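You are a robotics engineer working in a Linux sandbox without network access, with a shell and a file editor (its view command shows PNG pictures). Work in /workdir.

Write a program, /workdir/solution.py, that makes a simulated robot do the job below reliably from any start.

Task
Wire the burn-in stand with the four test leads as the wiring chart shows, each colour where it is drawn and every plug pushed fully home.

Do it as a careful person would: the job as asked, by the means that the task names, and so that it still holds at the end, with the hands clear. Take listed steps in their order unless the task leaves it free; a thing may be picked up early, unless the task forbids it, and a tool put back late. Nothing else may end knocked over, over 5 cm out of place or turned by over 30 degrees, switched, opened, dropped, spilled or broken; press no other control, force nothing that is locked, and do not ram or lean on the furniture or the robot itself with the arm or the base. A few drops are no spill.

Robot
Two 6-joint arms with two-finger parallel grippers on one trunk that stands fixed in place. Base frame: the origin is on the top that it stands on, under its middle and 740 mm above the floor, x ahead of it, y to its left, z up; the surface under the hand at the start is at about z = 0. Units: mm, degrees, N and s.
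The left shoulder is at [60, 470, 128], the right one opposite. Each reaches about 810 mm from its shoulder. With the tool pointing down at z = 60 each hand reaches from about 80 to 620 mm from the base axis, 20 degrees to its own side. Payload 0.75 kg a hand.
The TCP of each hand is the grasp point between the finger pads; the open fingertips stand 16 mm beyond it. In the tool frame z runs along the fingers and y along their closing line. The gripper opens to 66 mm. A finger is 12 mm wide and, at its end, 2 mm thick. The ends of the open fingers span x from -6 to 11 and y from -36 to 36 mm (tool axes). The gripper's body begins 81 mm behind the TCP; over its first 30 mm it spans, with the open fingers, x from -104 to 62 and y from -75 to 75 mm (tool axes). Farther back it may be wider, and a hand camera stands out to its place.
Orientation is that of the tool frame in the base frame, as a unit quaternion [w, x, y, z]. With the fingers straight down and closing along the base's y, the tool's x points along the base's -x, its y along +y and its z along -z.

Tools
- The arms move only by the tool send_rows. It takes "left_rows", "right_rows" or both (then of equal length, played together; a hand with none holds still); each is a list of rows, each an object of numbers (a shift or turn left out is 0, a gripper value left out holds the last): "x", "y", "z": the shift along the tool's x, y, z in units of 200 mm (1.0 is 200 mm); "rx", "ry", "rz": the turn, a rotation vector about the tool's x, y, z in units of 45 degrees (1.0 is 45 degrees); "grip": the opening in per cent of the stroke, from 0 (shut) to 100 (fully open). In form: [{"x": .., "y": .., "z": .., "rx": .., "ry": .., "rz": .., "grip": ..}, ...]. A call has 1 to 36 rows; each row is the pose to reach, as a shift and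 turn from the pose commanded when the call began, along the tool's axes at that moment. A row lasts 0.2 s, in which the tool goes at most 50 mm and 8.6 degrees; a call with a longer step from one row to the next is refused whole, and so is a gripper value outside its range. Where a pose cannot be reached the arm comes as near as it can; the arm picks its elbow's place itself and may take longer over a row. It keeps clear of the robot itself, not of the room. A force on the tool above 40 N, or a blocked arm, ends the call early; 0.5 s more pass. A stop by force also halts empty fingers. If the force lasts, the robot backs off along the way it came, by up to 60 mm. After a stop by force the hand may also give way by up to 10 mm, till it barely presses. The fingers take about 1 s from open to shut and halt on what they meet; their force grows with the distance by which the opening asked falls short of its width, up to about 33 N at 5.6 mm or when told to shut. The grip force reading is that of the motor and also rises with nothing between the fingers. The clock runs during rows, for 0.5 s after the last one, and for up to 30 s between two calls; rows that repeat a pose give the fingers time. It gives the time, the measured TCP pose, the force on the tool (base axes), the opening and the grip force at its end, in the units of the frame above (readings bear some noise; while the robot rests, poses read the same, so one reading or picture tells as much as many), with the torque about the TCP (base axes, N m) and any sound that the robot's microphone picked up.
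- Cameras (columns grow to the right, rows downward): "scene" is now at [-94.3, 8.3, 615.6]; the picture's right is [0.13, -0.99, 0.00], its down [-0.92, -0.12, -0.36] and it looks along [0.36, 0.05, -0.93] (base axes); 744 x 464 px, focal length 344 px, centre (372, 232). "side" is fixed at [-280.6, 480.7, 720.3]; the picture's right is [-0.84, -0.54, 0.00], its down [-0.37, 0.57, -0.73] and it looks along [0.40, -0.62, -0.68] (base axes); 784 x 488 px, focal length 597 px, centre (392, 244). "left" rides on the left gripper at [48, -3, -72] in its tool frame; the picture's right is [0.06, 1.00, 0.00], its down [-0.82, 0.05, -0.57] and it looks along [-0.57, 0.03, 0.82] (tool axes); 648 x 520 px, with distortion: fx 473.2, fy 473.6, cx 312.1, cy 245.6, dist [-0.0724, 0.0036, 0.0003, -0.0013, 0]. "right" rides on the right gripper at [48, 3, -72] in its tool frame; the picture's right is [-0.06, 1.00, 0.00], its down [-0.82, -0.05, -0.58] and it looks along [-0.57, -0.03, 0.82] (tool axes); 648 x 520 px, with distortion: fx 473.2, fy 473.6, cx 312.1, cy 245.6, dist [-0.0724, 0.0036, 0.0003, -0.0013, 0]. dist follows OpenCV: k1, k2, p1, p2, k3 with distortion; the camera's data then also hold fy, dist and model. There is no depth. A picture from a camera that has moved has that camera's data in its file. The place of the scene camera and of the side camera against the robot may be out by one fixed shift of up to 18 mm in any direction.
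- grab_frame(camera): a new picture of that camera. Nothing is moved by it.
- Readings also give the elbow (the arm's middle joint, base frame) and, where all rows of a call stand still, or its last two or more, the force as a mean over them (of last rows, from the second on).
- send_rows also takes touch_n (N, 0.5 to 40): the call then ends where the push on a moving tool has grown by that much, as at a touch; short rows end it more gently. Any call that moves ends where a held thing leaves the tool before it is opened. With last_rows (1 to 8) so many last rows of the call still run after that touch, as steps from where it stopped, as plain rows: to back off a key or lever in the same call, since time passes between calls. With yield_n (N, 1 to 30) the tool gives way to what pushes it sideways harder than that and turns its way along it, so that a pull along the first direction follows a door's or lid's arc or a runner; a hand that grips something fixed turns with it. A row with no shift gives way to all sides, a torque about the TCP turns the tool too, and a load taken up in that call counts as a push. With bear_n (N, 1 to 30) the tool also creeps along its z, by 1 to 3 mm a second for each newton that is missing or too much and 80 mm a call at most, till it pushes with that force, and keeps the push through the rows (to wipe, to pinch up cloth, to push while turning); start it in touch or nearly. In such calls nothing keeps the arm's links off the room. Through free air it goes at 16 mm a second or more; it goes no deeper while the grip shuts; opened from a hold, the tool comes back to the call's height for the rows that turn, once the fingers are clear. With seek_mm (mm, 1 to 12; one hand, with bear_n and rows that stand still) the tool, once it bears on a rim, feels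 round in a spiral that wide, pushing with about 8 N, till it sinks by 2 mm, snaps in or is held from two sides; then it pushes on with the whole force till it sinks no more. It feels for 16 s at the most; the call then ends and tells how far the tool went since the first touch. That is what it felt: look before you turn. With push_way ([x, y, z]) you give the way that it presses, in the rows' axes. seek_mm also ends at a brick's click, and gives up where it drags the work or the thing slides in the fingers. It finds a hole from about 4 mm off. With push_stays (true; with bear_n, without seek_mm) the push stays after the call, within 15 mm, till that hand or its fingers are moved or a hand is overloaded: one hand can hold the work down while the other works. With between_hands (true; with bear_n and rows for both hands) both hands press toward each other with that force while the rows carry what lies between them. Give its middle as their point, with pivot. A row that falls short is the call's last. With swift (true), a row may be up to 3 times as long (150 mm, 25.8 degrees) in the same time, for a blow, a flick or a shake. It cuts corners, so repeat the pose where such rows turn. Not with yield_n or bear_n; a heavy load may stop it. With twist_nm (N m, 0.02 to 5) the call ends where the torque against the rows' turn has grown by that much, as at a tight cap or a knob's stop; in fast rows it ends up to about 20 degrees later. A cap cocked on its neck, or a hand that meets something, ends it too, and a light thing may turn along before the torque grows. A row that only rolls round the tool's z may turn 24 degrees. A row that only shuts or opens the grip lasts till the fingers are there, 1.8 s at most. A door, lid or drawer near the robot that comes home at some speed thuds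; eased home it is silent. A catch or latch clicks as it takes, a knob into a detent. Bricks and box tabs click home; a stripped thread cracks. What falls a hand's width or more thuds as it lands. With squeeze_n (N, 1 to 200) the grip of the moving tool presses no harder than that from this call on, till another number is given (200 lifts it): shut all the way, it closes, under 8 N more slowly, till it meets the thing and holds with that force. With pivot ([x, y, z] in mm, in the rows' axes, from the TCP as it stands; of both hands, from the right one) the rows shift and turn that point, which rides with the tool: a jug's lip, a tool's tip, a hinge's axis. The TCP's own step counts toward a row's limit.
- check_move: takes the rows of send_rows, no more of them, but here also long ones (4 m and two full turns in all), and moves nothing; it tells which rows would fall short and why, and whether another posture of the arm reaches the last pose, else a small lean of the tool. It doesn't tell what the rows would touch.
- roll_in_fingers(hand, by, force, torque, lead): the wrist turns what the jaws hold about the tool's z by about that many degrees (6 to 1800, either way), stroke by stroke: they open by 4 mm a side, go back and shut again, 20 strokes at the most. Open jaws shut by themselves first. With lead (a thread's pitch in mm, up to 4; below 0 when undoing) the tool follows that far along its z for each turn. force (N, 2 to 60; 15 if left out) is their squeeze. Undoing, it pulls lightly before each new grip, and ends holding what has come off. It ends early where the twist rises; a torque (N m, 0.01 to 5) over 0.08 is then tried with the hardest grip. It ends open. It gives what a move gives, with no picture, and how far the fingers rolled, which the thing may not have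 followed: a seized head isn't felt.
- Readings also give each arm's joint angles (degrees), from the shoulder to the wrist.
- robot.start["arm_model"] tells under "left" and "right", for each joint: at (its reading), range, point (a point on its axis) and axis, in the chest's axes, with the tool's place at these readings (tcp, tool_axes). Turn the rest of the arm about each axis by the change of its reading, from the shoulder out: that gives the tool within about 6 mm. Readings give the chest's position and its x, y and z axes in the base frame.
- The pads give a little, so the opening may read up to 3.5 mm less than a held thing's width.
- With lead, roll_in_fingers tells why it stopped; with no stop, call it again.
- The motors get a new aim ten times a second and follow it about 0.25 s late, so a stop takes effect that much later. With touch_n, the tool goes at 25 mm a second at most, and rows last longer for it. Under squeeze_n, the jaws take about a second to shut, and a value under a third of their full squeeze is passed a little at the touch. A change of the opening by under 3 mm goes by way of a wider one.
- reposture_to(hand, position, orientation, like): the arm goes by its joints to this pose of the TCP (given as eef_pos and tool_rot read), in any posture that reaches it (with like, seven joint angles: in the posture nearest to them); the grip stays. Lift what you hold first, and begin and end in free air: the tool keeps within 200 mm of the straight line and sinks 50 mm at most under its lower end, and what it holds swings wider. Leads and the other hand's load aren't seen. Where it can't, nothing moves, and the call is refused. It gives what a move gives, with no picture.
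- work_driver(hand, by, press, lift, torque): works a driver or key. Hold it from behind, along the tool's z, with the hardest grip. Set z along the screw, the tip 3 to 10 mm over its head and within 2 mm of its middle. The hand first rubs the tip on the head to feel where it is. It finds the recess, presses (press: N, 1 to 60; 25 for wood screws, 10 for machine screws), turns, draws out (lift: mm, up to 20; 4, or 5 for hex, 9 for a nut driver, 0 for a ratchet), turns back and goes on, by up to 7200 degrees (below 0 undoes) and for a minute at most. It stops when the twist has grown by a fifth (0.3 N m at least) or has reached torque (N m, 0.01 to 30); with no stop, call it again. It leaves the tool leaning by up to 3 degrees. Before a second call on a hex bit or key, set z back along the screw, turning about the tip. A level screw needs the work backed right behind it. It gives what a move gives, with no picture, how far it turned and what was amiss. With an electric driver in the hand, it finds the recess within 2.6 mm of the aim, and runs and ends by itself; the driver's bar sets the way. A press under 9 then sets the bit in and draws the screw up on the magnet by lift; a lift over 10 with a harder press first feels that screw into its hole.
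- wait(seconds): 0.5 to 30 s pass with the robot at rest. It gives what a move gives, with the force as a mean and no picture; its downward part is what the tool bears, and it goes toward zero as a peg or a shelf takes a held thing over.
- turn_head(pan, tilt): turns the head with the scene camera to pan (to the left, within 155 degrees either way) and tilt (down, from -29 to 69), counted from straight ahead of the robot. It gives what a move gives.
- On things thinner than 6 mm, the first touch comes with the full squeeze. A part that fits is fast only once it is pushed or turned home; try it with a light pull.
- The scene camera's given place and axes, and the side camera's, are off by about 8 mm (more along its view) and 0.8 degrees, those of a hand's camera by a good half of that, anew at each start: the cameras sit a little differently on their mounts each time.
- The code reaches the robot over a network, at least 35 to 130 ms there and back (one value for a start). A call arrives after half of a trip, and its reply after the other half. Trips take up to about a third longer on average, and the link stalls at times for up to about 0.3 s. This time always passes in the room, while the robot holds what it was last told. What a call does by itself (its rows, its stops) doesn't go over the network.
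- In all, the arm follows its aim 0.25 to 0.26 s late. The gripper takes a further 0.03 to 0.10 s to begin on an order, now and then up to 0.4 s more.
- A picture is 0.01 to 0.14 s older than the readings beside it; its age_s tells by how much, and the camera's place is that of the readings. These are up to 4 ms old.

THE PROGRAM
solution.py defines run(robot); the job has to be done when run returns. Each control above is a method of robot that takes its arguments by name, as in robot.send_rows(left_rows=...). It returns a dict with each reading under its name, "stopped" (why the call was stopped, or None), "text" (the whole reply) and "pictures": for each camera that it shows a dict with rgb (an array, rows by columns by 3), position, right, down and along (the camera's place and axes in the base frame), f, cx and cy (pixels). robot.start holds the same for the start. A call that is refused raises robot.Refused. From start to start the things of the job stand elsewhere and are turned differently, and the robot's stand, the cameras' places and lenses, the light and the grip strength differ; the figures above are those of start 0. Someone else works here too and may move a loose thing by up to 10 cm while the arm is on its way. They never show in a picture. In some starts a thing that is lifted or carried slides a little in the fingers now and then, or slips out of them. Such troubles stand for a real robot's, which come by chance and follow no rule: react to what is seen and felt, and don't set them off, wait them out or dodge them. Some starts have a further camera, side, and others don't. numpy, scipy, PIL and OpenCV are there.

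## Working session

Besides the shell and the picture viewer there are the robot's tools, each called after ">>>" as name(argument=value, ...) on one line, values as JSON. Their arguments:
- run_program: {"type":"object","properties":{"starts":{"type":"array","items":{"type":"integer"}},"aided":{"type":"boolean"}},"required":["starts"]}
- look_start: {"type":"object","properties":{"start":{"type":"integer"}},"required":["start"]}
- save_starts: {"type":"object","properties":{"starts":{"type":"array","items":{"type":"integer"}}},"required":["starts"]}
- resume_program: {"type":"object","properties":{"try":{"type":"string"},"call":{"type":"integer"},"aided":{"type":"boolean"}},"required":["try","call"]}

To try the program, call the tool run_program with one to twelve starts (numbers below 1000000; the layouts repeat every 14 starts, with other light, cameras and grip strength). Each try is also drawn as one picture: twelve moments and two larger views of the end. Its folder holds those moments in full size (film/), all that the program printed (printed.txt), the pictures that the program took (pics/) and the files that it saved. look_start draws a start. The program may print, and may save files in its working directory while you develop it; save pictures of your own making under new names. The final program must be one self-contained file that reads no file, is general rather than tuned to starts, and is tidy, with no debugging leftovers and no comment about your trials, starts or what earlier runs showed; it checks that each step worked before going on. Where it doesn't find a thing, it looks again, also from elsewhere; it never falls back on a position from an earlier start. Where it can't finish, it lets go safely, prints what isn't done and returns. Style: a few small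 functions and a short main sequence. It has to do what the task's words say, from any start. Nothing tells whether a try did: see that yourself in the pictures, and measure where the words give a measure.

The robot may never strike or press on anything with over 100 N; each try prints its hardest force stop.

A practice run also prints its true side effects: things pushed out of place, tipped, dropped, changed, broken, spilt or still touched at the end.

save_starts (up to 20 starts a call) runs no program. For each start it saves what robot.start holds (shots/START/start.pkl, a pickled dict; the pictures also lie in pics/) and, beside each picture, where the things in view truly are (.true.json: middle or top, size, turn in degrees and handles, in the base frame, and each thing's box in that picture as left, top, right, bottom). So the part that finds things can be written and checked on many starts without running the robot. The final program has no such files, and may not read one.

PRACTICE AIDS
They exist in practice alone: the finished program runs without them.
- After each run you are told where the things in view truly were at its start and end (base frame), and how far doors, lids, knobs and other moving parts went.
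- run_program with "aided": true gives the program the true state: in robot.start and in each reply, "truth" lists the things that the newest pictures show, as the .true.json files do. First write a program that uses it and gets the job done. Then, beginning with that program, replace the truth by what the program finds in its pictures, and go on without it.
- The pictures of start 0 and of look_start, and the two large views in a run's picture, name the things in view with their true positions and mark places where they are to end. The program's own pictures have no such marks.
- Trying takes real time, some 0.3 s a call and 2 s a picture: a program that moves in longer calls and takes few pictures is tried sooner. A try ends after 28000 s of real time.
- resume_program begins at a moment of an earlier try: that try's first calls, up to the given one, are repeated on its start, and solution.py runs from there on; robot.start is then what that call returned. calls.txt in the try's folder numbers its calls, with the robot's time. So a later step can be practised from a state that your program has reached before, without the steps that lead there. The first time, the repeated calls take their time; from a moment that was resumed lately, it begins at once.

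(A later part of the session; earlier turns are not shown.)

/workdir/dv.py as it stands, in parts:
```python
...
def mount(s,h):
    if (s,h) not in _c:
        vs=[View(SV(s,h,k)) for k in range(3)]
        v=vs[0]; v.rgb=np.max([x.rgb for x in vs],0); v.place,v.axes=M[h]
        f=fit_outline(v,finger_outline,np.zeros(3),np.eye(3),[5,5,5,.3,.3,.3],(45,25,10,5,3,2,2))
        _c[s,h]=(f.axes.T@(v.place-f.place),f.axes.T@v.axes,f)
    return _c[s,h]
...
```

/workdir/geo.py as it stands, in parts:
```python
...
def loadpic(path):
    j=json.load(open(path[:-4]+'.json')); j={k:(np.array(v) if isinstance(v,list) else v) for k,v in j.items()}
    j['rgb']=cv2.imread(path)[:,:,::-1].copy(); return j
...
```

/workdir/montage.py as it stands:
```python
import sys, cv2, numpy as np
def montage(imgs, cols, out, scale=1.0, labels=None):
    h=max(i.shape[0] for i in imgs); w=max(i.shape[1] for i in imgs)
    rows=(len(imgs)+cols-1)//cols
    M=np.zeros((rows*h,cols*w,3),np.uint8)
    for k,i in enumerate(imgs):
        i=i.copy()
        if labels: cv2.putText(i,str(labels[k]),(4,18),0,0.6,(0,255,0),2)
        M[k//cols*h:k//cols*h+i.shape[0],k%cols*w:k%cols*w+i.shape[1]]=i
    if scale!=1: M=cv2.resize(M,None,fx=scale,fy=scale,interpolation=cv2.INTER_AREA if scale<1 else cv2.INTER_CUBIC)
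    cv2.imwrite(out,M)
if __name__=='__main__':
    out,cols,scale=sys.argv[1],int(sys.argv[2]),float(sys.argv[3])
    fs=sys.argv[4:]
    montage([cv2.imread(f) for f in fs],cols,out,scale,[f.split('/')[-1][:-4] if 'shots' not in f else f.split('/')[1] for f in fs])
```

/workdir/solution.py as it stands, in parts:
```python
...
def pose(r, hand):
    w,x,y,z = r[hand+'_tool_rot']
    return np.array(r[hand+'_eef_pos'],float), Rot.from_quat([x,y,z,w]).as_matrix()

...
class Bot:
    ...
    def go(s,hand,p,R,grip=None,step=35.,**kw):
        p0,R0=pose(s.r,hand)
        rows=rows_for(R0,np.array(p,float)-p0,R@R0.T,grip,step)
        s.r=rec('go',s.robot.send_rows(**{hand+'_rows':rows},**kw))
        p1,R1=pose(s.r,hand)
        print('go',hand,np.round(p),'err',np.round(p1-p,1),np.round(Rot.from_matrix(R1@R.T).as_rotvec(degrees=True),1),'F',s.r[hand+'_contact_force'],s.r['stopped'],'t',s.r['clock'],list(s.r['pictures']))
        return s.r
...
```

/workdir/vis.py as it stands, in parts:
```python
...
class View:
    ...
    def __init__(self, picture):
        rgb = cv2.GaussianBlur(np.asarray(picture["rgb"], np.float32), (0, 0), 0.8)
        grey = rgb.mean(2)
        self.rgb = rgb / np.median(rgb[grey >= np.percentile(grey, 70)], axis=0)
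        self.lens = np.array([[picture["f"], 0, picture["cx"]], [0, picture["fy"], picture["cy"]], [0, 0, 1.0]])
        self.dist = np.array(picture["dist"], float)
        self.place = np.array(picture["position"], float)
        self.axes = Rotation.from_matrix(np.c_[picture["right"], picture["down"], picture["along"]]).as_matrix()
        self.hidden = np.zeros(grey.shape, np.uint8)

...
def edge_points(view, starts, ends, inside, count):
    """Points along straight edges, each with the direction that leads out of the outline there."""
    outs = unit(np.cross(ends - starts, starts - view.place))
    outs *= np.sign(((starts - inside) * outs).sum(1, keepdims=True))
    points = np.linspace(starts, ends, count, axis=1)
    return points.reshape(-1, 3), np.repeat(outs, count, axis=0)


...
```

```bash
cd /workdir && cat > main.py <<'EOF'
"""Wires the burn-in stand as its chart shows, guided by the two hand cameras.

The arms' readings are only roughly true, so each grasp and each insertion is steered by what one
camera sees of the fingers, the plug and the socket together. Units: mm, degrees, N.
"""
import cv2
import numpy as np
from scipy.ndimage import map_coordinates
from scipy.spatial.transform import Rotation

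X, Y, Z = np.eye(3)
# Channel weights under which each colour stands out against grey.
COLOURS = {"red": (1, -.7, -.3), "yellow": (.5, .5, -1), "blue": (-.8, -.2, 1), "black": (-.33, -.34, -.33)}
# A plug's frame is at the middle of its body, with x toward the pin.
BODY_HALF, BODY_SIDE, BODY_ROUND, BOOT, PIN, PIN_RADIUS = 15.0, 6.5, 2.4, 10.0, 18.0, 2.0
TIP = (BODY_HALF + PIN) * X
# A socket's frame is at the middle of its coloured disc, with x into the hole.
DISC = {"red": 10.2, "yellow": 10.2, "blue": 10.2, "black": 10.45}
# Outline of the finger on the tool's +y side, with y counted from its pad.
FINGER = np.array([[16.4, 19, -30], [6.8, 0, 16], [-2.9, -0.3, 16], [-20.6, 3.8, -40]])
TILT = 18  # the fingers point this far forward, which keeps the gripper off the boxes
CRUISE = 135  # height for moving about
PICK_GRIP = 45


# ---------------------------------------------------------------- geometry

def turn(degrees):
    return Rotation.from_rotvec(np.array(degrees, float), degrees=True).as_matrix()


def turn_of(matrix):
    return Rotation.from_matrix(matrix).as_rotvec(degrees=True)


def unit(v):
    return v / np.linalg.norm(v, axis=-1, keepdims=True)


def length(v):
    return float(np.linalg.norm(v))


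def pointing(tilt, heading=0.0, roll=0.0):
    """Tool axes with the fingers down, tilted forward toward a heading and rolled about it."""
    return turn(heading * Z) @ turn(roll * X) @ turn(-tilt * Y) @ np.diag([-1.0, 1, -1])


class Pose:
    """A place and axes. A fitted one also tells what share of its outline was seen and lay on edges."""

    def __init__(self, place=(0, 0, 0), axes=np.eye(3), seen=0.0, agree=0.0):
        self.place, self.axes, self.seen, self.agree = np.array(place, float), axes, seen, agree

    def __matmul__(self, inner):
        return Pose(self.at(inner.place), self.axes @ inner.axes, inner.seen, inner.agree)

    def at(self, points):
        return self.place + np.asarray(points, float) @ self.axes.T

    def of(self, points):
        return (np.asarray(points, float) - self.place) @ self.axes

    def inverse(self):
        return Pose(self.of(np.zeros(3)), self.axes.T)

    def shifted(self, shift):
        return Pose(self.place + shift, self.axes)

    def heading(self):
        return np.degrees(np.arctan2(self.axes[1, 0], self.axes[0, 0]))


# ---------------------------------------------------------------- pictures

def sample(image, pixels):
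    return map_coordinates(image, [pixels[..., 1], pixels[..., 0]], order=1, mode="nearest")


class View:
    """A white-balanced picture, its camera, and which parts of it the hand hides."""

    def __init__(self, picture):
        rgb = cv2.GaussianBlur(np.asarray(picture["rgb"], np.float32), (0, 0), 0.8)
        grey = rgb.mean(2)
        self.rgb = rgb / np.median(rgb[grey >= np.percentile(grey, 82)], axis=0)
        self.lens = np.array([[picture["f"], 0, picture["cx"]], [0, picture["fy"], picture["cy"]], [0, 0, 1.0]])
        self.dist = np.array(picture["dist"], float)
        self.camera = Pose(picture["position"], turn(turn_of(np.c_[picture["right"], picture["down"], picture["along"]])))
        self.hidden = np.zeros(grey.shape, np.uint8)

    def project(self, points):
        p = self.camera.of(points)
        x, y = np.moveaxis(p[..., :2] / np.maximum(p[..., 2:], 1), -1, 0)
        r2 = np.minimum(x * x + y * y, 2)
        k1, k2, p1, p2, k3 = self.dist
        k = 1 + r2 * (k1 + r2 * (k2 + r2 * k3))
        u = x * k + 2 * p1 * x * y + p2 * (r2 + 2 * x * x)
        v = y * k + 2 * p2 * x * y + p1 * (r2 + 2 * y * y)
        return np.stack([u, v], -1) * np.diag(self.lens)[:2] + self.lens[:2, 2]

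    def ray(self, pixel):
        x, y = cv2.undistortPoints(np.array([[pixel]], float), self.lens, self.dist)[0, 0]
        return self.camera.axes @ unit(np.array([x, y, 1]))

    def sees(self, pixels):
        height, width = self.hidden.shape
        u, v = np.moveaxis(np.round(pixels).astype(int), -1, 0)
        inside = (u > 1) & (u < width - 2) & (v > 1) & (v < height - 2)
        return inside & (self.hidden[np.clip(v, 0, height - 1), np.clip(u, 0, width - 1)] == 0)

    def hide(self, points, margin):
        hull = cv2.convexHull(np.round(self.project(points)).astype(np.int32))
        cv2.fillConvexPoly(self.hidden, hull, 1)
        cv2.polylines(self.hidden, [hull], True, 1, 2 * margin)

    def mask(self, colour, darker=0.6):
        r, g, b = np.moveaxis(self.rgb, -1, 0)
        top = self.rgb.max(2)
        if colour == "black":
            around = cv2.morphologyEx(np.where(self.hidden, np.float32(0.6), top), cv2.MORPH_CLOSE, np.ones((91, 91), np.uint8))
            found = (top < darker * around) & (top - self.rgb.min(2) < 0.17)
        else:
            lead = {"red": r - np.maximum(g, b), "yellow": np.minimum(r, g) - b, "blue": b - np.maximum(r, g)}[colour]
            found = lead > 0.22 * top + 0.04
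        return (found & (self.hidden == 0)).astype(np.uint8)


def edge_offsets(view, pixels, normals, colours, reach):
    """How far along each normal its colour falls off most steeply, and whether that is an edge."""
    steps = np.arange(-reach - 1.5, reach + 1.6, 0.5)
    lines = pixels[:, None] + normals[:, None] * steps[:, None]
    values = sum(sample(view.rgb[..., k], lines) * colours[:, k:k + 1] for k in range(3))
    fall, steps = values[:, :-4] - values[:, 4:], steps[2:-2]
    best = np.argmax((fall * np.exp(-0.5 * (steps / reach) ** 2))[:, 1:-1], axis=1) + 1
    a, b, c = (fall[np.arange(len(best)), best + k] for k in (-1, 0, 1))
    return steps[best] + 0.5 * np.clip((a - c) / np.minimum(2 * (a + c - 2 * b), -1e-9), -1, 1), b > 0.025


def fit_outline(view, outline, guess, slack, reaches):
    """Moves a guessed pose till its outline lies on the picture's edges.

    slack: how far it may shift along and turn about each of its axes; reaches: search widths in pixels.
    """
    pose, stiff = guess, np.asarray(slack, float) ** -2
    for reach in reaches:
        points, outs, colours = outline(view.camera.place, pose)
        seen = view.sees(view.project(points))
        if seen.sum() < 10:
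            return Pose(guess.place, guess.axes)
        points, outs, colours = points[seen], outs[seen], colours[seen]
        pixels = view.project(points)
        normals = unit(view.project(points + 0.1 * outs) - pixels)
        offsets, sharp = edge_offsets(view, pixels, normals, colours, reach)
        moves = list(guess.axes.T) + [np.radians(np.cross(a, points - pose.place)) for a in guess.axes.T]
        slope = np.stack([((view.project(points + 0.01 * m) - pixels) * normals).sum(1) * 100 for m in moves], 1)
        away = np.r_[guess.of(pose.place), turn_of(guess.axes.T @ pose.axes)]
        step = np.zeros(6)
        for width in (reach, reach / 2, reach / 3, reach / 3):
            weights = sharp / (1 + ((offsets - slope @ step) / width) ** 2) ** 2
            step = np.linalg.solve(slope.T @ (slope * weights[:, None]) + np.diag(stiff),
                                   slope.T @ (weights * offsets) - stiff * away)
        agree = sharp & (np.abs(offsets - slope @ step) < 1)
        pose = Pose(pose.place + guess.axes @ step[:3], turn(guess.axes @ step[3:]) @ pose.axes, seen.mean(), agree.mean())
    DRAW(view, outline, pose)  #D
    return pose


def edge_points(eye, starts, ends, inside, count):
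    """Points along straight edges, each with the direction that leads out of the outline there."""
    outs = unit(np.cross(ends - starts, starts - eye))
    outs *= np.sign(((starts - inside) * outs).sum(1, keepdims=True))
    return np.linspace(starts, ends, count, axis=1).reshape(-1, 3), np.repeat(outs, count, axis=0)


def finger_corners(opening, side):
    return (FINGER + opening / 2 * Y) * (1, side, 1)


def open_fingers_outline(eye, pose):
    parts = []
    for side in (1, -1):
        corners = pose.at(finger_corners(66, side))
        starts, spans = corners[[1, 1, 2]], corners[[0, 2, 3]] - corners[[1, 1, 2]]
        parts.append(edge_points(eye, starts + 0.1 * spans, starts + [[.35], [.9], [.45]] * spans, corners.mean(0), 12))
    points, outs = (np.concatenate(part) for part in zip(*parts))
    return points, outs, np.tile(COLOURS["black"], (len(points), 1))


def disc_outline(colour):
    angles = np.linspace(0, 2 * np.pi, 64, endpoint=False)
    spokes = np.c_[0 * angles, np.cos(angles), np.sin(angles)]

    def outline(eye, pose):
        points = pose.at(DISC[colour] * spokes)
        outs = unit(np.cross(np.cross(X, spokes) @ pose.axes.T, points - eye))
        return points, outs, np.tile(COLOURS[colour], (len(points), 1))
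    return outline


def body_corners(less=0.0):
    signs = np.array([[x, y, z] for x in (-1, 1) for y in (-1, 1) for z in (-1, 1)])
    return signs * (np.array([BODY_HALF, BODY_SIDE, BODY_SIDE]) - less)


def plug_outline(colour, with_pin=False):
    def outline(eye, pose):
        axis, sight = pose.axes[:, 0], unit(pose.place - eye)
        side = unit(np.cross(axis, sight))
        corners = pose.at(body_corners(BODY_ROUND))
        flat = (corners - eye) @ np.c_[side, np.cross(side, sight)] / ((corners - eye) @ sight)[:, None]
        ring = cv2.convexHull(flat.astype(np.float32), returnPoints=False)[:, 0]
        points, outs = edge_points(eye, corners[ring], corners[np.roll(ring, -1)], pose.place, 14)
        points = points + BODY_ROUND * outs
        free = (outs @ axis > -0.2) | (np.abs((points - pose.place) @ side) > 5.5)
        share, sides = np.tile(np.linspace(0.35, 0.9, 6), 2)[:, None], np.repeat([side, -side], 6, axis=0)
        boot = pose.place - axis * (BODY_HALF + BOOT * share) + sides * (4.1 - 1.2 * share)
        points, outs = np.r_[points[free], boot], np.r_[outs[free], sides]
        colours = np.tile(COLOURS[colour], (len(points), 1))
        if with_pin:
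            angles = np.radians(np.linspace(-90, 90, 13))[:, None]
            rim = np.sin(angles) * side + np.cos(angles) * np.cross(sight, side)
            points, outs = np.r_[points, pose.at(TIP - PIN_RADIUS * X) + PIN_RADIUS * rim], np.r_[outs, rim]
            colours = np.r_[colours, np.tile(COLOURS["black"], (len(rim), 1))]
        return points, outs, colours
    return outline


# ---------------------------------------------------------------- finding things

def find_discs(view, colour):
    """The socket discs of one colour that a view shows whole."""
    found = []
    for contour in cv2.findContours(view.mask(colour, 0.72), cv2.RETR_EXTERNAL, cv2.CHAIN_APPROX_NONE)[0]:
        area = cv2.contourArea(contour)
        if not 250 < area < 8000:
            continue
        centre, sizes, _ = cv2.fitEllipse(contour)
        if abs(area / (np.pi / 4 * sizes[0] * sizes[1]) - 1) > 0.1 or max(sizes) > 2.5 * min(sizes):
            continue
        ray = view.ray(centre)
        distance = DISC[colour] * view.lens[0, 0] * np.sqrt(np.pi * abs(ray[0]) / area / (ray @ view.camera.axes[:, 2]) ** 3)
        disc = fit_outline(view, disc_outline(colour), Pose(view.camera.place + ray * distance), (30, 30, 30, .1, 8, 8), (5, 3, 2))
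        if disc.agree > 0.8 and disc.seen > 0.7:
            found.append(disc)
    return found


def plug_heading(view, mask, place):
    """The level axes under which a plug and its cable cover a mask best."""
    inside = np.array([[x, 0, 0] for x in (-44, -40, -36, -22, -18, -12, -6, 0, 6, 12)])
    beside = np.array([[x, y, 0] for x in (-12, -4, 4, 12) for y in (-13, 13)] + [[40, 0, 0], [44, 0, 0], [24, 6, 0], [24, -6, 0]])
    soft = cv2.GaussianBlur(mask.astype(np.float32), (0, 0), 2)
    poses = [Pose(place, turn(angle * Z)) for angle in range(0, 360, 6)]
    return max(poses, key=lambda p: sample(soft, view.project(p.at(inside))).sum() - sample(soft, view.project(p.at(beside))).sum())


def find_plugs(view, colour):
    """The plugs of one colour that lie on the table."""
    mask = cv2.morphologyEx(view.mask(colour), cv2.MORPH_CLOSE, np.ones((5, 5), np.uint8))
    rows, columns = np.indices(mask.shape)
    sink = -np.stack([columns, rows, np.ones_like(rows)], -1) @ (view.camera.axes @ np.linalg.inv(view.lens))[2]
    height = view.camera.place[2] - BODY_SIDE
    scale = height / np.maximum(sink, 1e-3) / view.lens[0, 0]
    thick = (cv2.distanceTransform(mask, cv2.DIST_L2, 5) * scale > 4.8) & (sink > 0.35)
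    _, _, stats, centres = cv2.connectedComponentsWithStats(thick.astype(np.uint8))
    found = []
    for area, centre in zip(stats[1:, cv2.CC_STAT_AREA], centres[1:]):
        if 12 < area * sample(scale, centre[None])[0] ** 2 < 600:
            ray = view.ray(centre)
            guess = plug_heading(view, mask, view.camera.place - ray * height / ray[2])
            plug = fit_outline(view, plug_outline(colour), guess, (12, 12, 12, 4, 4, 30), (10, 6, 4, 3, 2, 2))
            if plug.agree * plug.seen > 0.6 and plug.place[0] < 300:
                found.append(plug)
    return found


def chart_marks(view):
    """The chart's coloured sockets from left to right, each as (its colour, the colour of the lead drawn to it)."""
    masks = {colour: view.mask(colour) for colour in COLOURS}
    drawn = cv2.morphologyEx(np.max(list(masks.values()), axis=0), cv2.MORPH_CLOSE, np.ones((3, 3), np.uint8))
    depth = cv2.distanceTransform(drawn, cv2.DIST_L2, 5)
    count, labels, stats, centres = cv2.connectedComponentsWithStats((depth > 5.5).astype(np.uint8))
    marks = []
    for k in range(1, count):
        radius, ray = depth[labels == k].max(), view.ray(centres[k])
        if 6.5 < radius < 16 and max(stats[k, 2:4]) < 2.6 * (radius - 4):
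            down = unit(view.project(view.camera.place + 400 * ray - Z) - centres[k])
            shares = [{c: sample(m.astype(float), centres[k] + np.outer(spots, down) * radius).mean() for c, m in masks.items()}
                      for spots in ((-0.7, -0.55), (1.8, 2.2, 2.6, 3.0))]
            disc, lead = (max(share, key=share.get) for share in shares)
            if shares[1][lead] > 0.7:
                marks.append((-ray[1] / ray[0], ray[2] / ray[0], disc, lead))
    row = np.median([mark[1] for mark in marks]) if marks else 0
    return [(disc, lead) for _, level, disc, lead in sorted(marks) if abs(level - row) < 0.06]


def nearest(poses, place, within):
    close = [pose for pose in poses if length(pose.place - place) < within]
    return min(close, key=lambda pose: length(pose.place - place), default=None)


def merged(poses, within):
    """One pose, the best seen, for each group that lies close together."""
    kept = []
    for pose in sorted(poses, key=lambda pose: -pose.agree * pose.seen):
        if not nearest(kept, pose.place, within):
            kept.append(pose)
    return kept


# ---------------------------------------------------------------- a hand

class Hand:
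    def __init__(self, robot, name):
        self.robot, self.name, self.side = robot, name, 1 if name == "left" else -1
        self.read(robot.start)
        self.mount = self.true_mount = self.tool.inverse() @ View(robot.start["pictures"][name]).camera

    def read(self, reply):
        w, x, y, z = reply[self.name + "_tool_rot"]
        self.tool = Pose(reply[self.name + "_eef_pos"], Rotation.from_quat([x, y, z, w]).as_matrix())
        self.opening = reply[self.name + "_gripper_width"]
        return reply

    def rows(self, goal, step=35.0):
        shift, twist = self.tool.of(goal.place), turn_of(self.tool.axes.T @ goal.axes)
        count = int(min(35, max(1, np.ceil(length(shift) / step), np.ceil(length(twist) / 7))))
        return [dict(zip(("x", "y", "z", "rx", "ry", "rz"), (np.r_[shift / 200, twist / 45] * k / count).tolist()))
                for k in [*range(1, count + 1), count]]

    def send(self, rows, **options):
        return self.read(self.robot.send_rows(**{self.name + "_rows": rows}, **options))

    def move(self, goal, step=35.0, **options):
        """Shifts the command by what the tool lacks to its goal, which also takes out sag and friction."""
        return self.send(self.rows(goal, step), **options)

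    def settle(self, goal, within=1.5):
        for _ in range(4):
            self.move(goal)
            if length(self.tool.place - goal.place) < within:
                break

    def travel(self, goal):
        """Goes up, over and down to a goal."""
        height = max(CRUISE, goal.place[2])
        if self.tool.place[2] < CRUISE - 25 and length((goal.place - self.tool.place)[:2]) > 30:
            self.move(Pose([*self.tool.place[:2], CRUISE], self.tool.axes))
        self.move(Pose([*goal.place[:2], height], goal.axes))
        self.move(goal)

    def reaches(self, goal):
        return "fall short" not in self.robot.check_move(**{self.name + "_rows": self.rows(goal, 1000)[-1:]})["text"]

    def grip(self, percent):
        return self.send([{"grip": percent}] * 2)

    def bear(self, force, way, rows, **options):
        return self.send([{}] * rows, bear_n=force, push_way=(self.tool.axes.T @ way).tolist(), **options)

    def park(self):
        self.travel(Pose([280, 450 * self.side, 300], pointing(0)))

    def look(self):
        view = View(self.robot.grab_frame(camera=self.name)["pictures"][self.name])
        self.tool = view.camera @ self.mount.inverse()
        view.camera = self.tool @ self.true_mount
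        for side in (1, -1):
            corners = finger_corners(self.opening + 1, side)
            root = [corners[1] + 1.45 * (corners[0] - corners[1]), corners[2] + 1.6 * (corners[3] - corners[2]), (-20, 60 * side, -60)]
            view.hide(self.tool.at(np.r_[corners, root]), 4)
        SEEN(view, self)  #D
        return view

    def calibrate(self, views):
        """Finds where the camera truly sits from the open fingers, which alone stay dark in all views."""
        view = views[0]
        view.rgb, view.camera = np.max([v.rgb for v in views], axis=0), self.mount
        view.hidden[:] = 0
        fingers = fit_outline(view, open_fingers_outline, Pose(), (5, 5, 5, .3, .3, .3), (45, 25, 10, 5, 3, 2, 2))
        self.true_mount = fingers.inverse() @ self.mount
        LOG("calibrate", self.name, self.true_mount.place - self.mount.place, fingers.agree)  #D
        return fingers.agree > 0.6


# ---------------------------------------------------------------- the survey

class Trouble(Exception):
    """A step has not worked."""


def calibrate(hand):
    for x in (160, 200, 130):
        views = []
        for y in (290, 210, 130, 50):
            hand.travel(Pose([x, y * hand.side, 170], pointing(-20)))
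            views.append(hand.look())
        if hand.calibrate(views):
            return
    raise Trouble(f"the {hand.name} camera does not make out its fingers")


def read_chart(hand):
    for x, z, tilt in ((170, 300, 28), (190, 320, 24), (160, 260, 36)):
        for heading in (0, -12, 12, -22, 22):
            hand.travel(Pose([x, 0, z], pointing(tilt, heading)))
            marks = chart_marks(hand.look())
            LOG("chart", marks)  #D
            if sorted(lead for _, lead in marks) == sorted(2 * list(COLOURS)):
                return marks
    raise Trouble("the wiring chart cannot be read")


def see_discs(hand, x, z):
    found = []
    for y in (0, 120, 240):
        hand.travel(Pose([x, y * hand.side, z], pointing(22)))
        view = hand.look()
        found += [(colour, disc) for colour in COLOURS for disc in find_discs(view, colour) if 12 < disc.place[2] < 65]
    return found


class Socket:
    def __init__(self, colour, lead, pose):
        self.colour, self.lead, self.pose, self.done = colour, lead, pose, False


def match_sockets(discs, marks):
    """The chart's sockets on the stand, if the row of discs that was seen is the chart's row."""
    front = np.median([disc.place[0] for _, disc in discs]) if discs else 0
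    row = [(c, disc) for c in COLOURS for disc in merged([d for k, d in discs if k == c and abs(d.place[0] - front) < 35], 40)]
    row.sort(key=lambda item: -item[1].place[1])
    LOG("row", [(c, d.place) for c, d in row])  #D
    if [colour for colour, _ in row] == [colour for colour, _ in marks]:
        return [Socket(colour, lead, disc) for (colour, lead), (_, disc) in zip(marks, row)]


def find_sockets(hands, marks):
    for x, z in ((200, 190), (180, 220), (215, 165)):
        discs = []
        for hand in hands:
            discs += see_discs(take_over(hands, hand), x, z)
        sockets = match_sockets(discs, marks)
        if sockets:
            return sockets
    raise Trouble("the stand's sockets do not match the chart")


def take_over(hands, hand):
    """Gets the other hand out of the way."""
    for other in hands:
        if other is not hand and other.tool.place[1] * other.side < 420:
            other.park()
    return hand


def survey_plugs(hand, colours, x=165):
    found = {colour: [] for colour in colours}
    for y in sorted((0, 150 * hand.side, 300 * hand.side), key=lambda y: abs(y - hand.tool.place[1])):
        hand.travel(Pose([x, y, 220], pointing(-14)))
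        view = hand.look()
        for colour in colours:
            found[colour] += find_plugs(view, colour)
    return {colour: merged(plugs, 28) for colour, plugs in found.items()}


# ---------------------------------------------------------------- one plug

def grip_pose(plug, tilt=TILT, roll=0.0):
    """Where the tool holds a plug that lies on the table, its fingertips just above the table."""
    axes = pointing(tilt, 0, roll)
    return plug @ Pose(-5.0 * Z - axes @ (2, 0, 16), axes)


def pick_up(hand, colour, plug):
    """Returns the plug's pose in the tool's frame."""
    hand.grip(PICK_GRIP)
    for back, up in ((15, 75), (8, 22)):
        goal = grip_pose(plug).shifted(up * Z - back * plug.axes[:, 0])
        hand.travel(goal) if up > 50 else hand.settle(goal, 3)
        plug = nearest(find_plugs(hand.look(), colour), plug.place, 35)
        if not plug:
            raise Trouble("the plug is no longer where it was")
        LOG("plug", up, plug.place, turn_of(plug.axes), plug.agree, plug.seen)  #D
    goal = grip_pose(plug)
    hand.settle(goal.shifted(17 * Z), 2)
    hand.move(goal.shifted(-8 * Z), 5, touch_n=4)
    LOG("down", plug.axes.T @ (hand.tool.place - goal.place), turn_of(hand.tool.axes @ goal.axes.T))  #D
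    hand.move(hand.tool.shifted(3 * Z))
    hand.grip(0)
    held = hand.tool.inverse() @ plug
    LOG("shut", plug.axes.T @ (hand.tool.place - goal.place), hand.opening)  #D
    if not 9.5 < hand.opening < 13.5:
        raise Trouble("the fingers have not closed on the plug")
    hand.move(hand.tool.shifted(60 * Z))
    pitch = np.degrees(np.arctan2(held.axes[2, 0], -held.axes[0, 0]))
    return Pose(held.place * (1, 0, 1), pointing(pitch).T)


def see_held(hand, view, colour, held):
    """The held plug's pose in the tool's frame, refined from a view, which then hides it."""
    plug = fit_outline(view, plug_outline(colour, True), hand.tool @ held, (6, .5, 3, .7, 5, 1), (12, 8, 5, 3, 2, 2))
    view.hide(plug.at(body_corners()), 3)
    view.hide(plug.at([(BODY_HALF, y, 0) for y in (-2, 2)] + [TIP + (0, y, 1) for y in (-2, 2)]), 4)
    found = hand.tool.inverse() @ plug
    LOG("held", found.place, turn_of(held.axes.T @ found.axes), plug.agree, plug.seen)  #D
    return found


def before(socket, held, gap):
    """The tool's pose with the pin on the socket's axis, a gap short of its mouth."""
    return socket @ Pose(-TIP - gap * X) @ held.inverse()


def line_up(hand, socket, held):
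    """Brings the pin to 45 mm before the socket and returns the socket's pose as this hand sees it."""
    for aside in (0, 12, -12, 24, -24):
        goal = before(Pose(socket.pose.place, turn(socket.pose.heading() * Z)), held, 45).shifted(aside * Y)
        hand.move(goal) if aside else hand.travel(goal)
        view = hand.look()
        held = see_held(hand, view, socket.lead, held)
        disc = nearest(find_discs(view, socket.colour), socket.pose.place, 30)
        if disc:
            LOG("disc", disc.place, turn_of(disc.axes), disc.agree, disc.seen)  #D
            return disc, held
    raise Trouble("the socket is not in sight")


def track(hand, socket, disc, held):
    """The disc's pose after another look, and the pin's tip in the disc's frame."""
    view = hand.look()
    see_held(hand, view, socket.lead, held)
    disc = fit_outline(view, disc_outline(socket.colour), disc, (4, 4, 4, .1, .3, .3), (12, 7, 4, 2, 2))
    tip = disc.of((hand.tool @ held).at(TIP))
    LOG("track", "tip", tip, "turn", turn_of(disc.axes.T @ hand.tool.axes @ held.axes), disc.place, disc.agree, disc.seen)  #D
    return disc, tip


def insert(hand, socket, held):
    disc, held = line_up(hand, socket, held)
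    for gap in (20, 8):
        hand.move(before(disc, held, gap))
        disc, tip = track(hand, socket, disc, held)
    for _ in range(6):
        for _ in range(6):
            hand.move(hand.tool.shifted(disc.axes @ (-3 * X - tip)))
            disc, tip = track(hand, socket, disc, held)
            if length(tip[1:]) < 0.8 and tip[0] > -6:
                break
        hand.bear(7, disc.axes[:, 0], 10)
        disc, tip = track(hand, socket, disc, held)
        if tip[0] > 4:
            break
        hand.bear(1, disc.axes[:, 0], 8)
    else:
        raise Trouble("the pin does not find the hole")
    hand.bear(25, disc.axes[:, 0], 25, yield_n=2)
    disc, tip = track(hand, socket, disc, held)
    hand.bear(2, disc.axes[:, 0], 15, yield_n=2)
    disc, tip = track(hand, socket, disc, held)
    hand.grip(PICK_GRIP)
    hand.move(hand.tool.shifted(30 * Z - 12 * disc.axes[:, 0]))
    hand.look()
    hand.move(hand.tool.shifted(50 * Z - 30 * disc.axes[:, 0]))
    hand.look()
    socket.done = True


def run(robot):
    hands = [Hand(robot, name) for name in ("left", "right")]
    for hand in hands:
        hand.park()
    for hand in hands:
        calibrate(take_over(hands, hand))
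    sockets = find_sockets(hands, read_chart(hands[1]))
    for hand, colours in zip(hands, (("red", "black"), ("blue", "yellow"))):
        take_over(hands, hand)
        for _ in range(6):
            todo = [s for s in sockets if not s.done and s.lead in colours]
            if not todo:
                break
            plugs = survey_plugs(hand, colours)
            LOG("plugs", {c: [(p.place, p.heading(), p.agree) for p in ps] for c, ps in plugs.items()})  #D
            jobs = [(s, p) for s in todo for p in plugs[s.lead] if not nearest([d.pose for d in sockets if d.done], p.at(BODY_HALF * X), 35)]
            jobs.sort(key=lambda job: abs(job[0].pose.place[1] - job[1].place[1]))
            job = next((job for job in jobs if hand.reaches(grip_pose(job[1]))), None)
            if not job:
                break
            socket, plug = job
            LOG("=== job", hand.name, socket.lead, socket.pose.place, plug.place)  #D
            try:
                insert(hand, socket, pick_up(hand, socket.lead, plug))
            except Trouble as trouble:
                LOG("TROUBLE", str(trouble))  #D
                hand.move(hand.tool.shifted(-30 * X))
                hand.grip(PICK_GRIP)
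                hand.move(hand.tool.shifted(60 * Z))
            hand.grip(100)
    for hand in hands:
        hand.park()
    print("not done:", [s.lead for s in sockets if not s.done])
EOF
cat > devtail.py <<'EOF'


# ======== dev harness
import pickle as _pk, traceback as _tb, re as _re
_LINES, _CALLS = [], []
def _fmt(a):
    if isinstance(a, np.ndarray): return "[" + " ".join(f"{v:.1f}" for v in a.ravel()) + "]"
    if isinstance(a, (float, np.floating)): return f"{a:.2f}"
    if isinstance(a, dict): return "{" + ", ".join(f"{k}: {_fmt(v)}" for k, v in a.items()) + "}"
    if isinstance(a, (list, tuple)): return "(" + " ".join(_fmt(v) for v in a) + ")"
    return str(a)
def LOG(*a): _LINES.append(f"{len(_CALLS):4d} " + " ".join(_fmt(v) for v in a))
def DRAW(view, outline, pose): pass
def SEEN(view, hand): pass
class _Rec:
    def __init__(s, robot): s._r = robot; s.start = robot.start; s.Refused = robot.Refused
    def __getattr__(s, name):
        def call(**kw):
            try: r = getattr(s._r, name)(**kw)
            except s._r.Refused as e:
                _CALLS.append((name, kw, {"refused": str(e)})); LOG("REFUSED", name, str(e)[:200]); raise
            keep = dict(r); keep["pictures"] = {c: {k: v for k, v in p.items() if k != "rgb"} for c, p in r.get("pictures", {}).items()}
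            _CALLS.append((name, kw, keep))
            if name == "send_rows":
                h = "left" if "left_rows" in kw else "right"
                heard = [l for l in r["text"].split("\n") if l.startswith("heard")]
                if heard or "bear_n" in kw or (r["stopped"] and "touch_n" not in kw):
                    LOG("  .", {k: v for k, v in kw.items() if k in ("bear_n", "seek_mm")}, np.array(r[h + "_eef_pos"]), "F", np.array(r[h + "_contact_force"]), r[h + "_gripper_width"], heard, r["stopped"] or "")
            return r
        return call
_run = run
def run(robot):
    try: _run(_Rec(robot))
    except Exception: _LINES.append(_tb.format_exc()); print("CRASH", _tb.format_exc()[-300:])
    finally:
        if not getattr(robot, "replay", False):
            open("log.txt", "w").write("\n".join(_LINES) + "\n"); _pk.dump((robot.start, _CALLS), open("calls.pkl", "wb"))
EOF
cat > build.py <<'EOF'
import sys
s=open('/workdir/main.py').read()
if len(sys.argv)>1: s=''.join(l for l in s.splitlines(True) if not l.rstrip().endswith('#D'))
else: s+=open('/workdir/devtail.py').read()
open('/workdir/solution.py','w').write(s); compile(s,'solution','exec'); print(len(s.splitlines()),'lines')
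EOF
python3 build.py
```

```text
639 lines
```

>>> run_program(starts=[0,1,6], aided=true)

```text
start 0: the program ran to its end; ended at 75 s after 75 calls; force stops 0; side effects: none; picture: runs/013_start0/film.png
truly, at the start (base frame, mm): black test lead middle [-8.0, 187.0, 3.0]; black plug middle [118.0, 217.0, 7.0], turned -92.0 degrees; black plug middle [116.0, 147.0, 7.0], turned -92.0 degrees; red test lead middle [109.0, -100.0, 3.0]; red plug middle [190.0, 2.0, 7.0], turned -54.0 degrees; red plug middle [232.0, -55.0, 7.0], turned -54.0 degrees; blue test lead middle [70.0, -202.0, 3.0]; blue plug middle [188.0, -141.0, 7.0], turned -77.0 degrees; blue plug middle [196.0, -208.0, 7.0], turned -81.0 degrees; yellow test lead middle [99.0, -275.0, 4.0]; yellow plug middle [223.0, -260.0, 7.0], turned -98.0 degrees; yellow plug middle [221.0, -328.0, 7.0], turned -102.0 degrees; wiring chart middle [531.0, -139.0, 133.0], turned -93.0 degrees
truly, at the end (base frame, mm): black test lead middle [-8.0, 187.0, 3.0]; black plug middle [118.0, 217.0, 7.0], turned -92.0 degrees; black plug middle [116.0, 147.0, 7.0], turned -92.0 degrees; red test lead middle [109.0, -100.0, 3.0]; red plug middle [190.0, 2.0, 7.0], turned -54.0 degrees; red plug middle [232.0, -55.0, 7.0], turned -54.0 degrees; blue test lead middle [70.0, -202.0, 3.0]; blue plug middle [188.0, -141.0, 7.0], turned -77.0 degrees; blue plug middle [196.0, -208.0, 7.0], turned -81.0 degrees; yellow test lead middle [99.0, -275.0, 4.0]; yellow plug middle [223.0, -260.0, 7.0], turned -98.0 degrees; yellow plug middle [221.0, -328.0, 7.0], turned -102.0 degrees; wiring chart middle [531.0, -139.0, 133.0], turned -93.0 degrees
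CRASH  File "solution.py", line 576, in run
    sockets = find_sockets(hands, read_chart(hands[1]))
                                  ~~~~~~~~~~^^^^^^^^^^
  File "solution.py", line 412, in read_chart
    raise Trouble("the wiring chart cannot be read")
<run_path>.Trouble: the wiring chart cannot be read

start 1: the program ran to its end; ended at 74 s after 75 calls; force stops 0; side effects: none; picture: runs/013_start1/film.png
truly, at the start (base frame, mm): black test lead middle [17.0, 273.0, 3.0]; black plug middle [146.0, 295.0, 7.0], turned -96.0 degrees; black plug middle [139.0, 226.0, 7.0], turned -96.0 degrees; red test lead middle [97.0, 183.0, 3.0]; red plug middle [229.0, 180.0, 7.0], turned -110.0 degrees; red plug middle [205.0, 114.0, 7.0], turned -110.0 degrees; blue test lead middle [71.0, -121.0, 3.0]; blue plug middle [185.0, -59.0, 7.0], turned -77.0 degrees; blue plug middle [201.0, -127.0, 7.0], turned -77.0 degrees; yellow test lead middle [84.0, -279.0, 3.0]; yellow plug middle [188.0, -201.0, 7.0], turned -69.0 degrees; yellow plug middle [213.0, -266.0, 7.0], turned -69.0 degrees; wiring chart middle [514.0, -23.0, 133.0], turned -88.0 degrees
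truly, at the end (base frame, mm): black test lead middle [17.0, 273.0, 3.0]; black plug middle [146.0, 295.0, 7.0], turned -96.0 degrees; black plug middle [139.0, 226.0, 7.0], turned -96.0 degrees; red test lead middle [97.0, 183.0, 3.0]; red plug middle [229.0, 180.0, 7.0], turned -110.0 degrees; red plug middle [205.0, 114.0, 7.0], turned -110.0 degrees; blue test lead middle [71.0, -121.0, 3.0]; blue plug middle [185.0, -59.0, 7.0], turned -77.0 degrees; blue plug middle [201.0, -127.0, 7.0], turned -77.0 degrees; yellow test lead middle [84.0, -279.0, 3.0]; yellow plug middle [188.0, -201.0, 7.0], turned -69.0 degrees; yellow plug middle [213.0, -266.0, 7.0], turned -69.0 degrees; wiring chart middle [514.0, -23.0, 133.0], turned -88.0 degrees
CRASH  File "solution.py", line 576, in run
    sockets = find_sockets(hands, read_chart(hands[1]))
                                  ~~~~~~~~~~^^^^^^^^^^
  File "solution.py", line 412, in read_chart
    raise Trouble("the wiring chart cannot be read")
<run_path>.Trouble: the wiring chart cannot be read

start 6: the program ran to its end; ended at 75 s after 75 calls; force stops 0; side effects: none; picture: runs/013_start6/film.png
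truly, at the start (base frame, mm): black test lead middle [76.0, 275.0, 3.0]; black plug middle [202.0, 310.0, 7.0], turned -90.0 degrees; black plug middle [202.0, 240.0, 7.0], turned -90.0 degrees; red test lead middle [69.0, 85.0, 3.0]; red plug middle [198.0, 102.0, 7.0], turned -98.0 degrees; red plug middle [189.0, 33.0, 7.0], turned -98.0 degrees; blue test lead middle [108.0, -106.0, 3.0]; blue plug middle [202.0, -17.0, 7.0], turned -62.0 degrees; blue plug middle [235.0, -79.0, 7.0], turned -62.0 degrees; yellow test lead middle [19.0, -278.0, 3.0]; yellow plug middle [132.0, -214.0, 7.0], turned -76.0 degrees; yellow plug middle [149.0, -282.0, 7.0], turned -76.0 degrees; wiring chart middle [528.0, 78.0, 133.0], turned -91.0 degrees
truly, at the end (base frame, mm): black test lead middle [76.0, 275.0, 3.0]; black plug middle [202.0, 310.0, 7.0], turned -90.0 degrees; black plug middle [202.0, 240.0, 7.0], turned -90.0 degrees; red test lead middle [69.0, 85.0, 3.0]; red plug middle [198.0, 102.0, 7.0], turned -98.0 degrees; red plug middle [189.0, 33.0, 7.0], turned -98.0 degrees; blue test lead middle [108.0, -106.0, 3.0]; blue plug middle [202.0, -17.0, 7.0], turned -62.0 degrees; blue plug middle [235.0, -79.0, 7.0], turned -62.0 degrees; yellow test lead middle [19.0, -278.0, 3.0]; yellow plug middle [132.0, -214.0, 7.0], turned -76.0 degrees; yellow plug middle [149.0, -282.0, 7.0], turned -76.0 degrees; wiring chart middle [528.0, 78.0, 133.0], turned -91.0 degrees
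CRASH  File "solution.py", line 576, in run
    sockets = find_sockets(hands, read_chart(hands[1]))
                                  ~~~~~~~~~~^^^^^^^^^^
  File "solution.py", line 412, in read_chart
    raise Trouble("the wiring chart cannot be read")
<run_path>.Trouble: the wiring chart cannot be read
```

```bash
cd /workdir
cat > rp.py <<'EOF'
"""offline helpers: load a run's calls, rebuild Views with current main.py, draw overlays"""
import pickle, glob, cv2, numpy as np, types, sys, os
from montage import montage
np.set_printoptions(precision=1,suppress=True,linewidth=170)
def load(src='/workdir/main.py'):
    m=types.ModuleType('m'); s=open(src).read()
    if '======== dev harness' not in s: s+=open('/workdir/devtail.py').read()
    exec(compile(s,src,'exec'),m.__dict__); return m
m=load()
class Done(BaseException): pass
class Session:
    def __init__(s,run):
        s.dir=f'/workdir/runs/{run}'; s.start,s.calls=pickle.load(open(s.dir+'/calls.pkl','rb'))
        fs=sorted(f for f in glob.glob(s.dir+'/pics/*.png') if not os.path.basename(f).startswith('000_'))
        fs.sort(key=lambda f:int(os.path.basename(f).split('_')[0]))
        idx=[i for i,c in enumerate(s.calls) if c[0]=='grab_frame']
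        s.files=dict(zip([i+1 for i in idx],fs)); s.hands={}
    def reply(s,n):
        name,kw,r=s.calls[n-1]; r=dict(r)
        if name=='grab_frame':
            c=kw['camera']; r['pictures']={c:dict(r['pictures'][c],rgb=cv2.imread(s.files[n])[:,:,::-1].copy())}
        return r
    def reading(s,n):
        for name,kw,r in s.calls[:n][::-1]:
            if 'left_eef_pos' in r: return r
        return s.start
    def hand(s,name):
        if name not in s.hands:
            bot=types.SimpleNamespace(start=s.start); h=m.Hand(bot,name); s.hands[name]=h
            ns=[n for n in s.files if s.calls[n-1][1]['camera']==name][:4]
            h.calibrate([s.view(n) for n in ns])
        return s.hands[name]
    def view(s,n):
        h=s.hand(s.calls[n-1][1]['camera']); h.read(s.reading(n)); h.robot=types.SimpleNamespace(grab_frame=lambda camera:s.reply(n))
        v=h.look(); v.hand=h; return v
    def truth(s,n,name=''):
        return [t for t in s.calls[n-1][2].get('truth',[]) if name in t['name']]
    def replay(s,upto=10**9,mod=None):
        """re-run code on recorded replies; returns {n: view with .draws}"""
        mod=mod or load(s.dir+'/solution.py'); views={}; st={'n':0}
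        class Bot:
            start=s.start; replay=True
            class Refused(Exception): pass
            def __getattr__(b,name):
                def call(**kw):
                    st['n']+=1
                    if st['n']>min(upto,len(s.calls)) or s.calls[st['n']-1][0]!=name: raise Done()
                    r=s.reply(st['n'])
                    if 'refused' in r: raise Bot.Refused(r['refused'])
                    return r
                return call
        def seen(v,h): v.draws=[]; v.tool=h.tool; views[st['n']]=v
        def draw(v,outline,pose):
            if hasattr(v,'draws'): v.draws.append((v.project(outline(v.camera.place,pose)[0]),pose))
        mod.SEEN,mod.DRAW=seen,draw
        try: mod.run(Bot())
        except Done: pass
        s.views=views; s.lines=mod._LINES; return views
def img(v,S=1,crop=None,label=None,gain=200,draws=True,hid=True):
    im=np.clip(np.clip(v.rgb[:,:,::-1],0,None)**0.85*gain,0,255).astype(np.uint8).copy()
    if S!=1: im=cv2.resize(im,None,fx=S,fy=S,interpolation=cv2.INTER_CUBIC)
    if hid:
        cs,_=cv2.findContours(v.hidden,cv2.RETR_LIST,cv2.CHAIN_APPROX_NONE)
        cv2.drawContours(im,[((c+.5)*S).astype(np.int32) for c in cs],-1,(0,120,200),1)
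    if draws:
        for px,pose in getattr(v,'draws',[]):
            for q in px:
                if np.all(np.isfinite(q)) and abs(q).max()<3000: cv2.circle(im,tuple(np.round((q+.5)*S-.5).astype(int)),1 if S>1.5 else 0,(0,255,0) if pose.agree>.6 else (255,0,255),-1)
    im=im[::-1,::-1]
    if crop: im=im[int(crop[1]*S):int(crop[3]*S),int(crop[0]*S):int(crop[2]*S)]
    im=im.copy()
    if label is not None: cv2.putText(im,str(label),(3,16),0,.55,(0,255,255),2)
    return im
if __name__=='__main__':
    # rp.py run cols scale crop|- n1 n2 ...
    S=Session(sys.argv[1]); ns=[int(a) for a in sys.argv[5:]]; V=S.replay(max(ns))
    crop=None if sys.argv[4]=='-' else [int(a) for a in sys.argv[4].split(',')]; sc=float(sys.argv[3])
    montage([img(V[n],max(sc,1),crop,n) for n in ns],int(sys.argv[2]),'/workdir/v/a.png',min(sc,1))
EOF
head -8 runs/013_start1/log.txt; python3 rp.py 013_start1 3 0.9 - 31 34 37
```

```text
head: cannot open 'runs/013_start1/log.txt' for reading: No such file or directory
Traceback (most recent call last):
  File "/workdir/rp.py", line 76, in <module>
    S=Session(sys.argv[1]); ns=[int(a) for a in sys.argv[5:]]; V=S.replay(max(ns))
  File "/workdir/rp.py", line 13, in __init__
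    s.dir=f'/workdir/runs/{run}'; s.start,s.calls=pickle.load(open(s.dir+'/calls.pkl','rb'))
                                                              ~~~~^^^^^^^^^^^^^^^^^^^^^^^^^
FileNotFoundError: [Errno 2] No such file or directory: '/workdir/runs/013_start1/calls.pkl'
```

View /workdir/v/a.png

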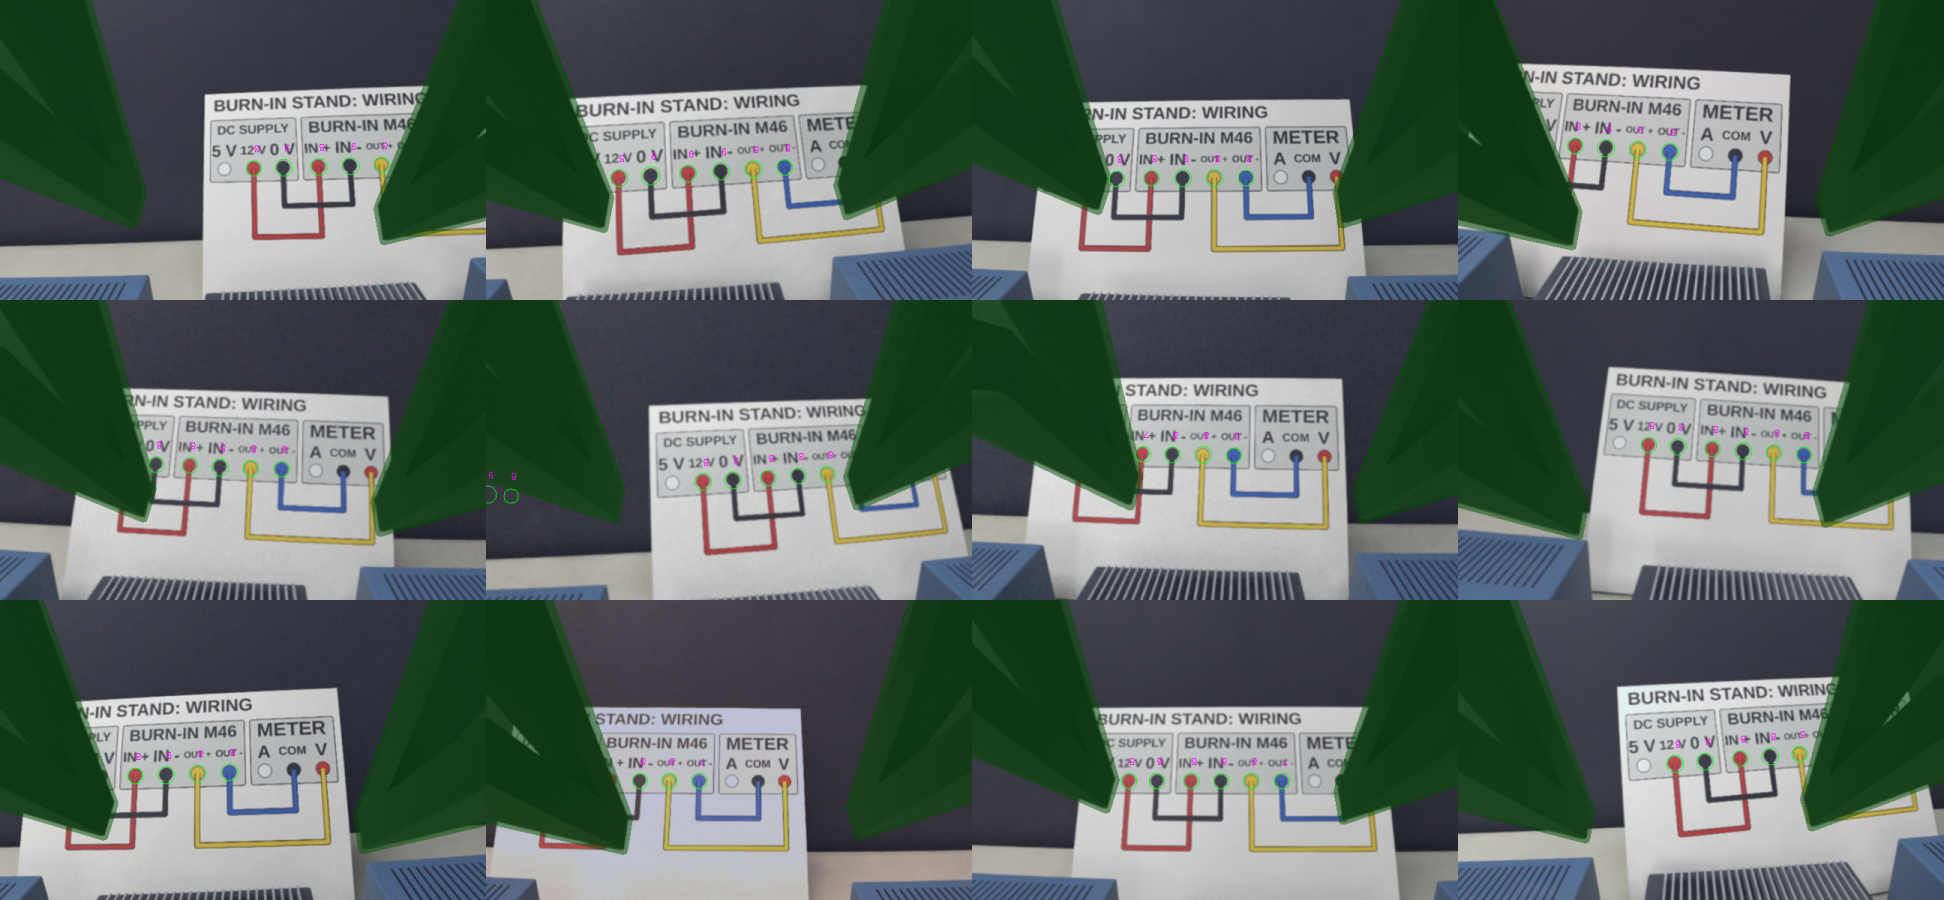

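```bash
cd /workdir && sed -i 's/if not getattr(robot, "replay", False):/if getattr(robot, "replay", False) is not True:/' devtail.py && ls runs/013_start1/ && cat > t11.py <<'EOF'
from rp import *
from geo import loadpic
ims=[]
for s in (0,1,6):
    fs=sorted(glob.glob(f'runs/013_start{s}/pics/*_right.png'))[5:]
    for k,f in enumerate(fs[:15]):
        v=m.View(loadpic(f)); mk=m.chart_marks(v)
        if k<5: print(s,k,' '.join(a[:3]+'/'+b[:3] for a,b in mk))
        if (s,k) in ((1,0),(0,1)):
            ims.append(img(v)[:330]); d=np.max([v.mask(c)[...,None]*np.uint8(col) for c,col in dict(red=(0,0,255),yellow=(0,255,255),blue=(255,0,0),black=(120,120,120)).items()],0); ims.append(d[::-1,::-1][:330].copy())
montage(ims,2,'v/a.png',1)
EOF
python3 t11.py
```

```text
calls.txt
film
film.png
pics
printed.txt
solution.py
0 0 red/red bla/bla red/red
0 1 red/red bla/bla red/red
0 2 red/red bla/bla red/red
0 3 red/red bla/bla red/red
0 4 red/red
1 0 red/red bla/bla red/red bla/bla yel/yel blu/blu
1 1 red/red bla/bla yel/yel
1 2 red/red bla/bla red/red bla/bla yel/yel blu/blu
1 3 bla/bla yel/yel
1 4 bla/bla red/red bla/bla yel/bla
6 0 bla/bla yel/yel blu/blu bla/blu red/yel
6 1 bla/bla yel/yel blu/blu bla/blu red/yel
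6 2 yel/yel blu/blu bla/blu
6 3 yel/yel blu/blu bla/blu red/yel
6 4 yel/yel blu/blu
```

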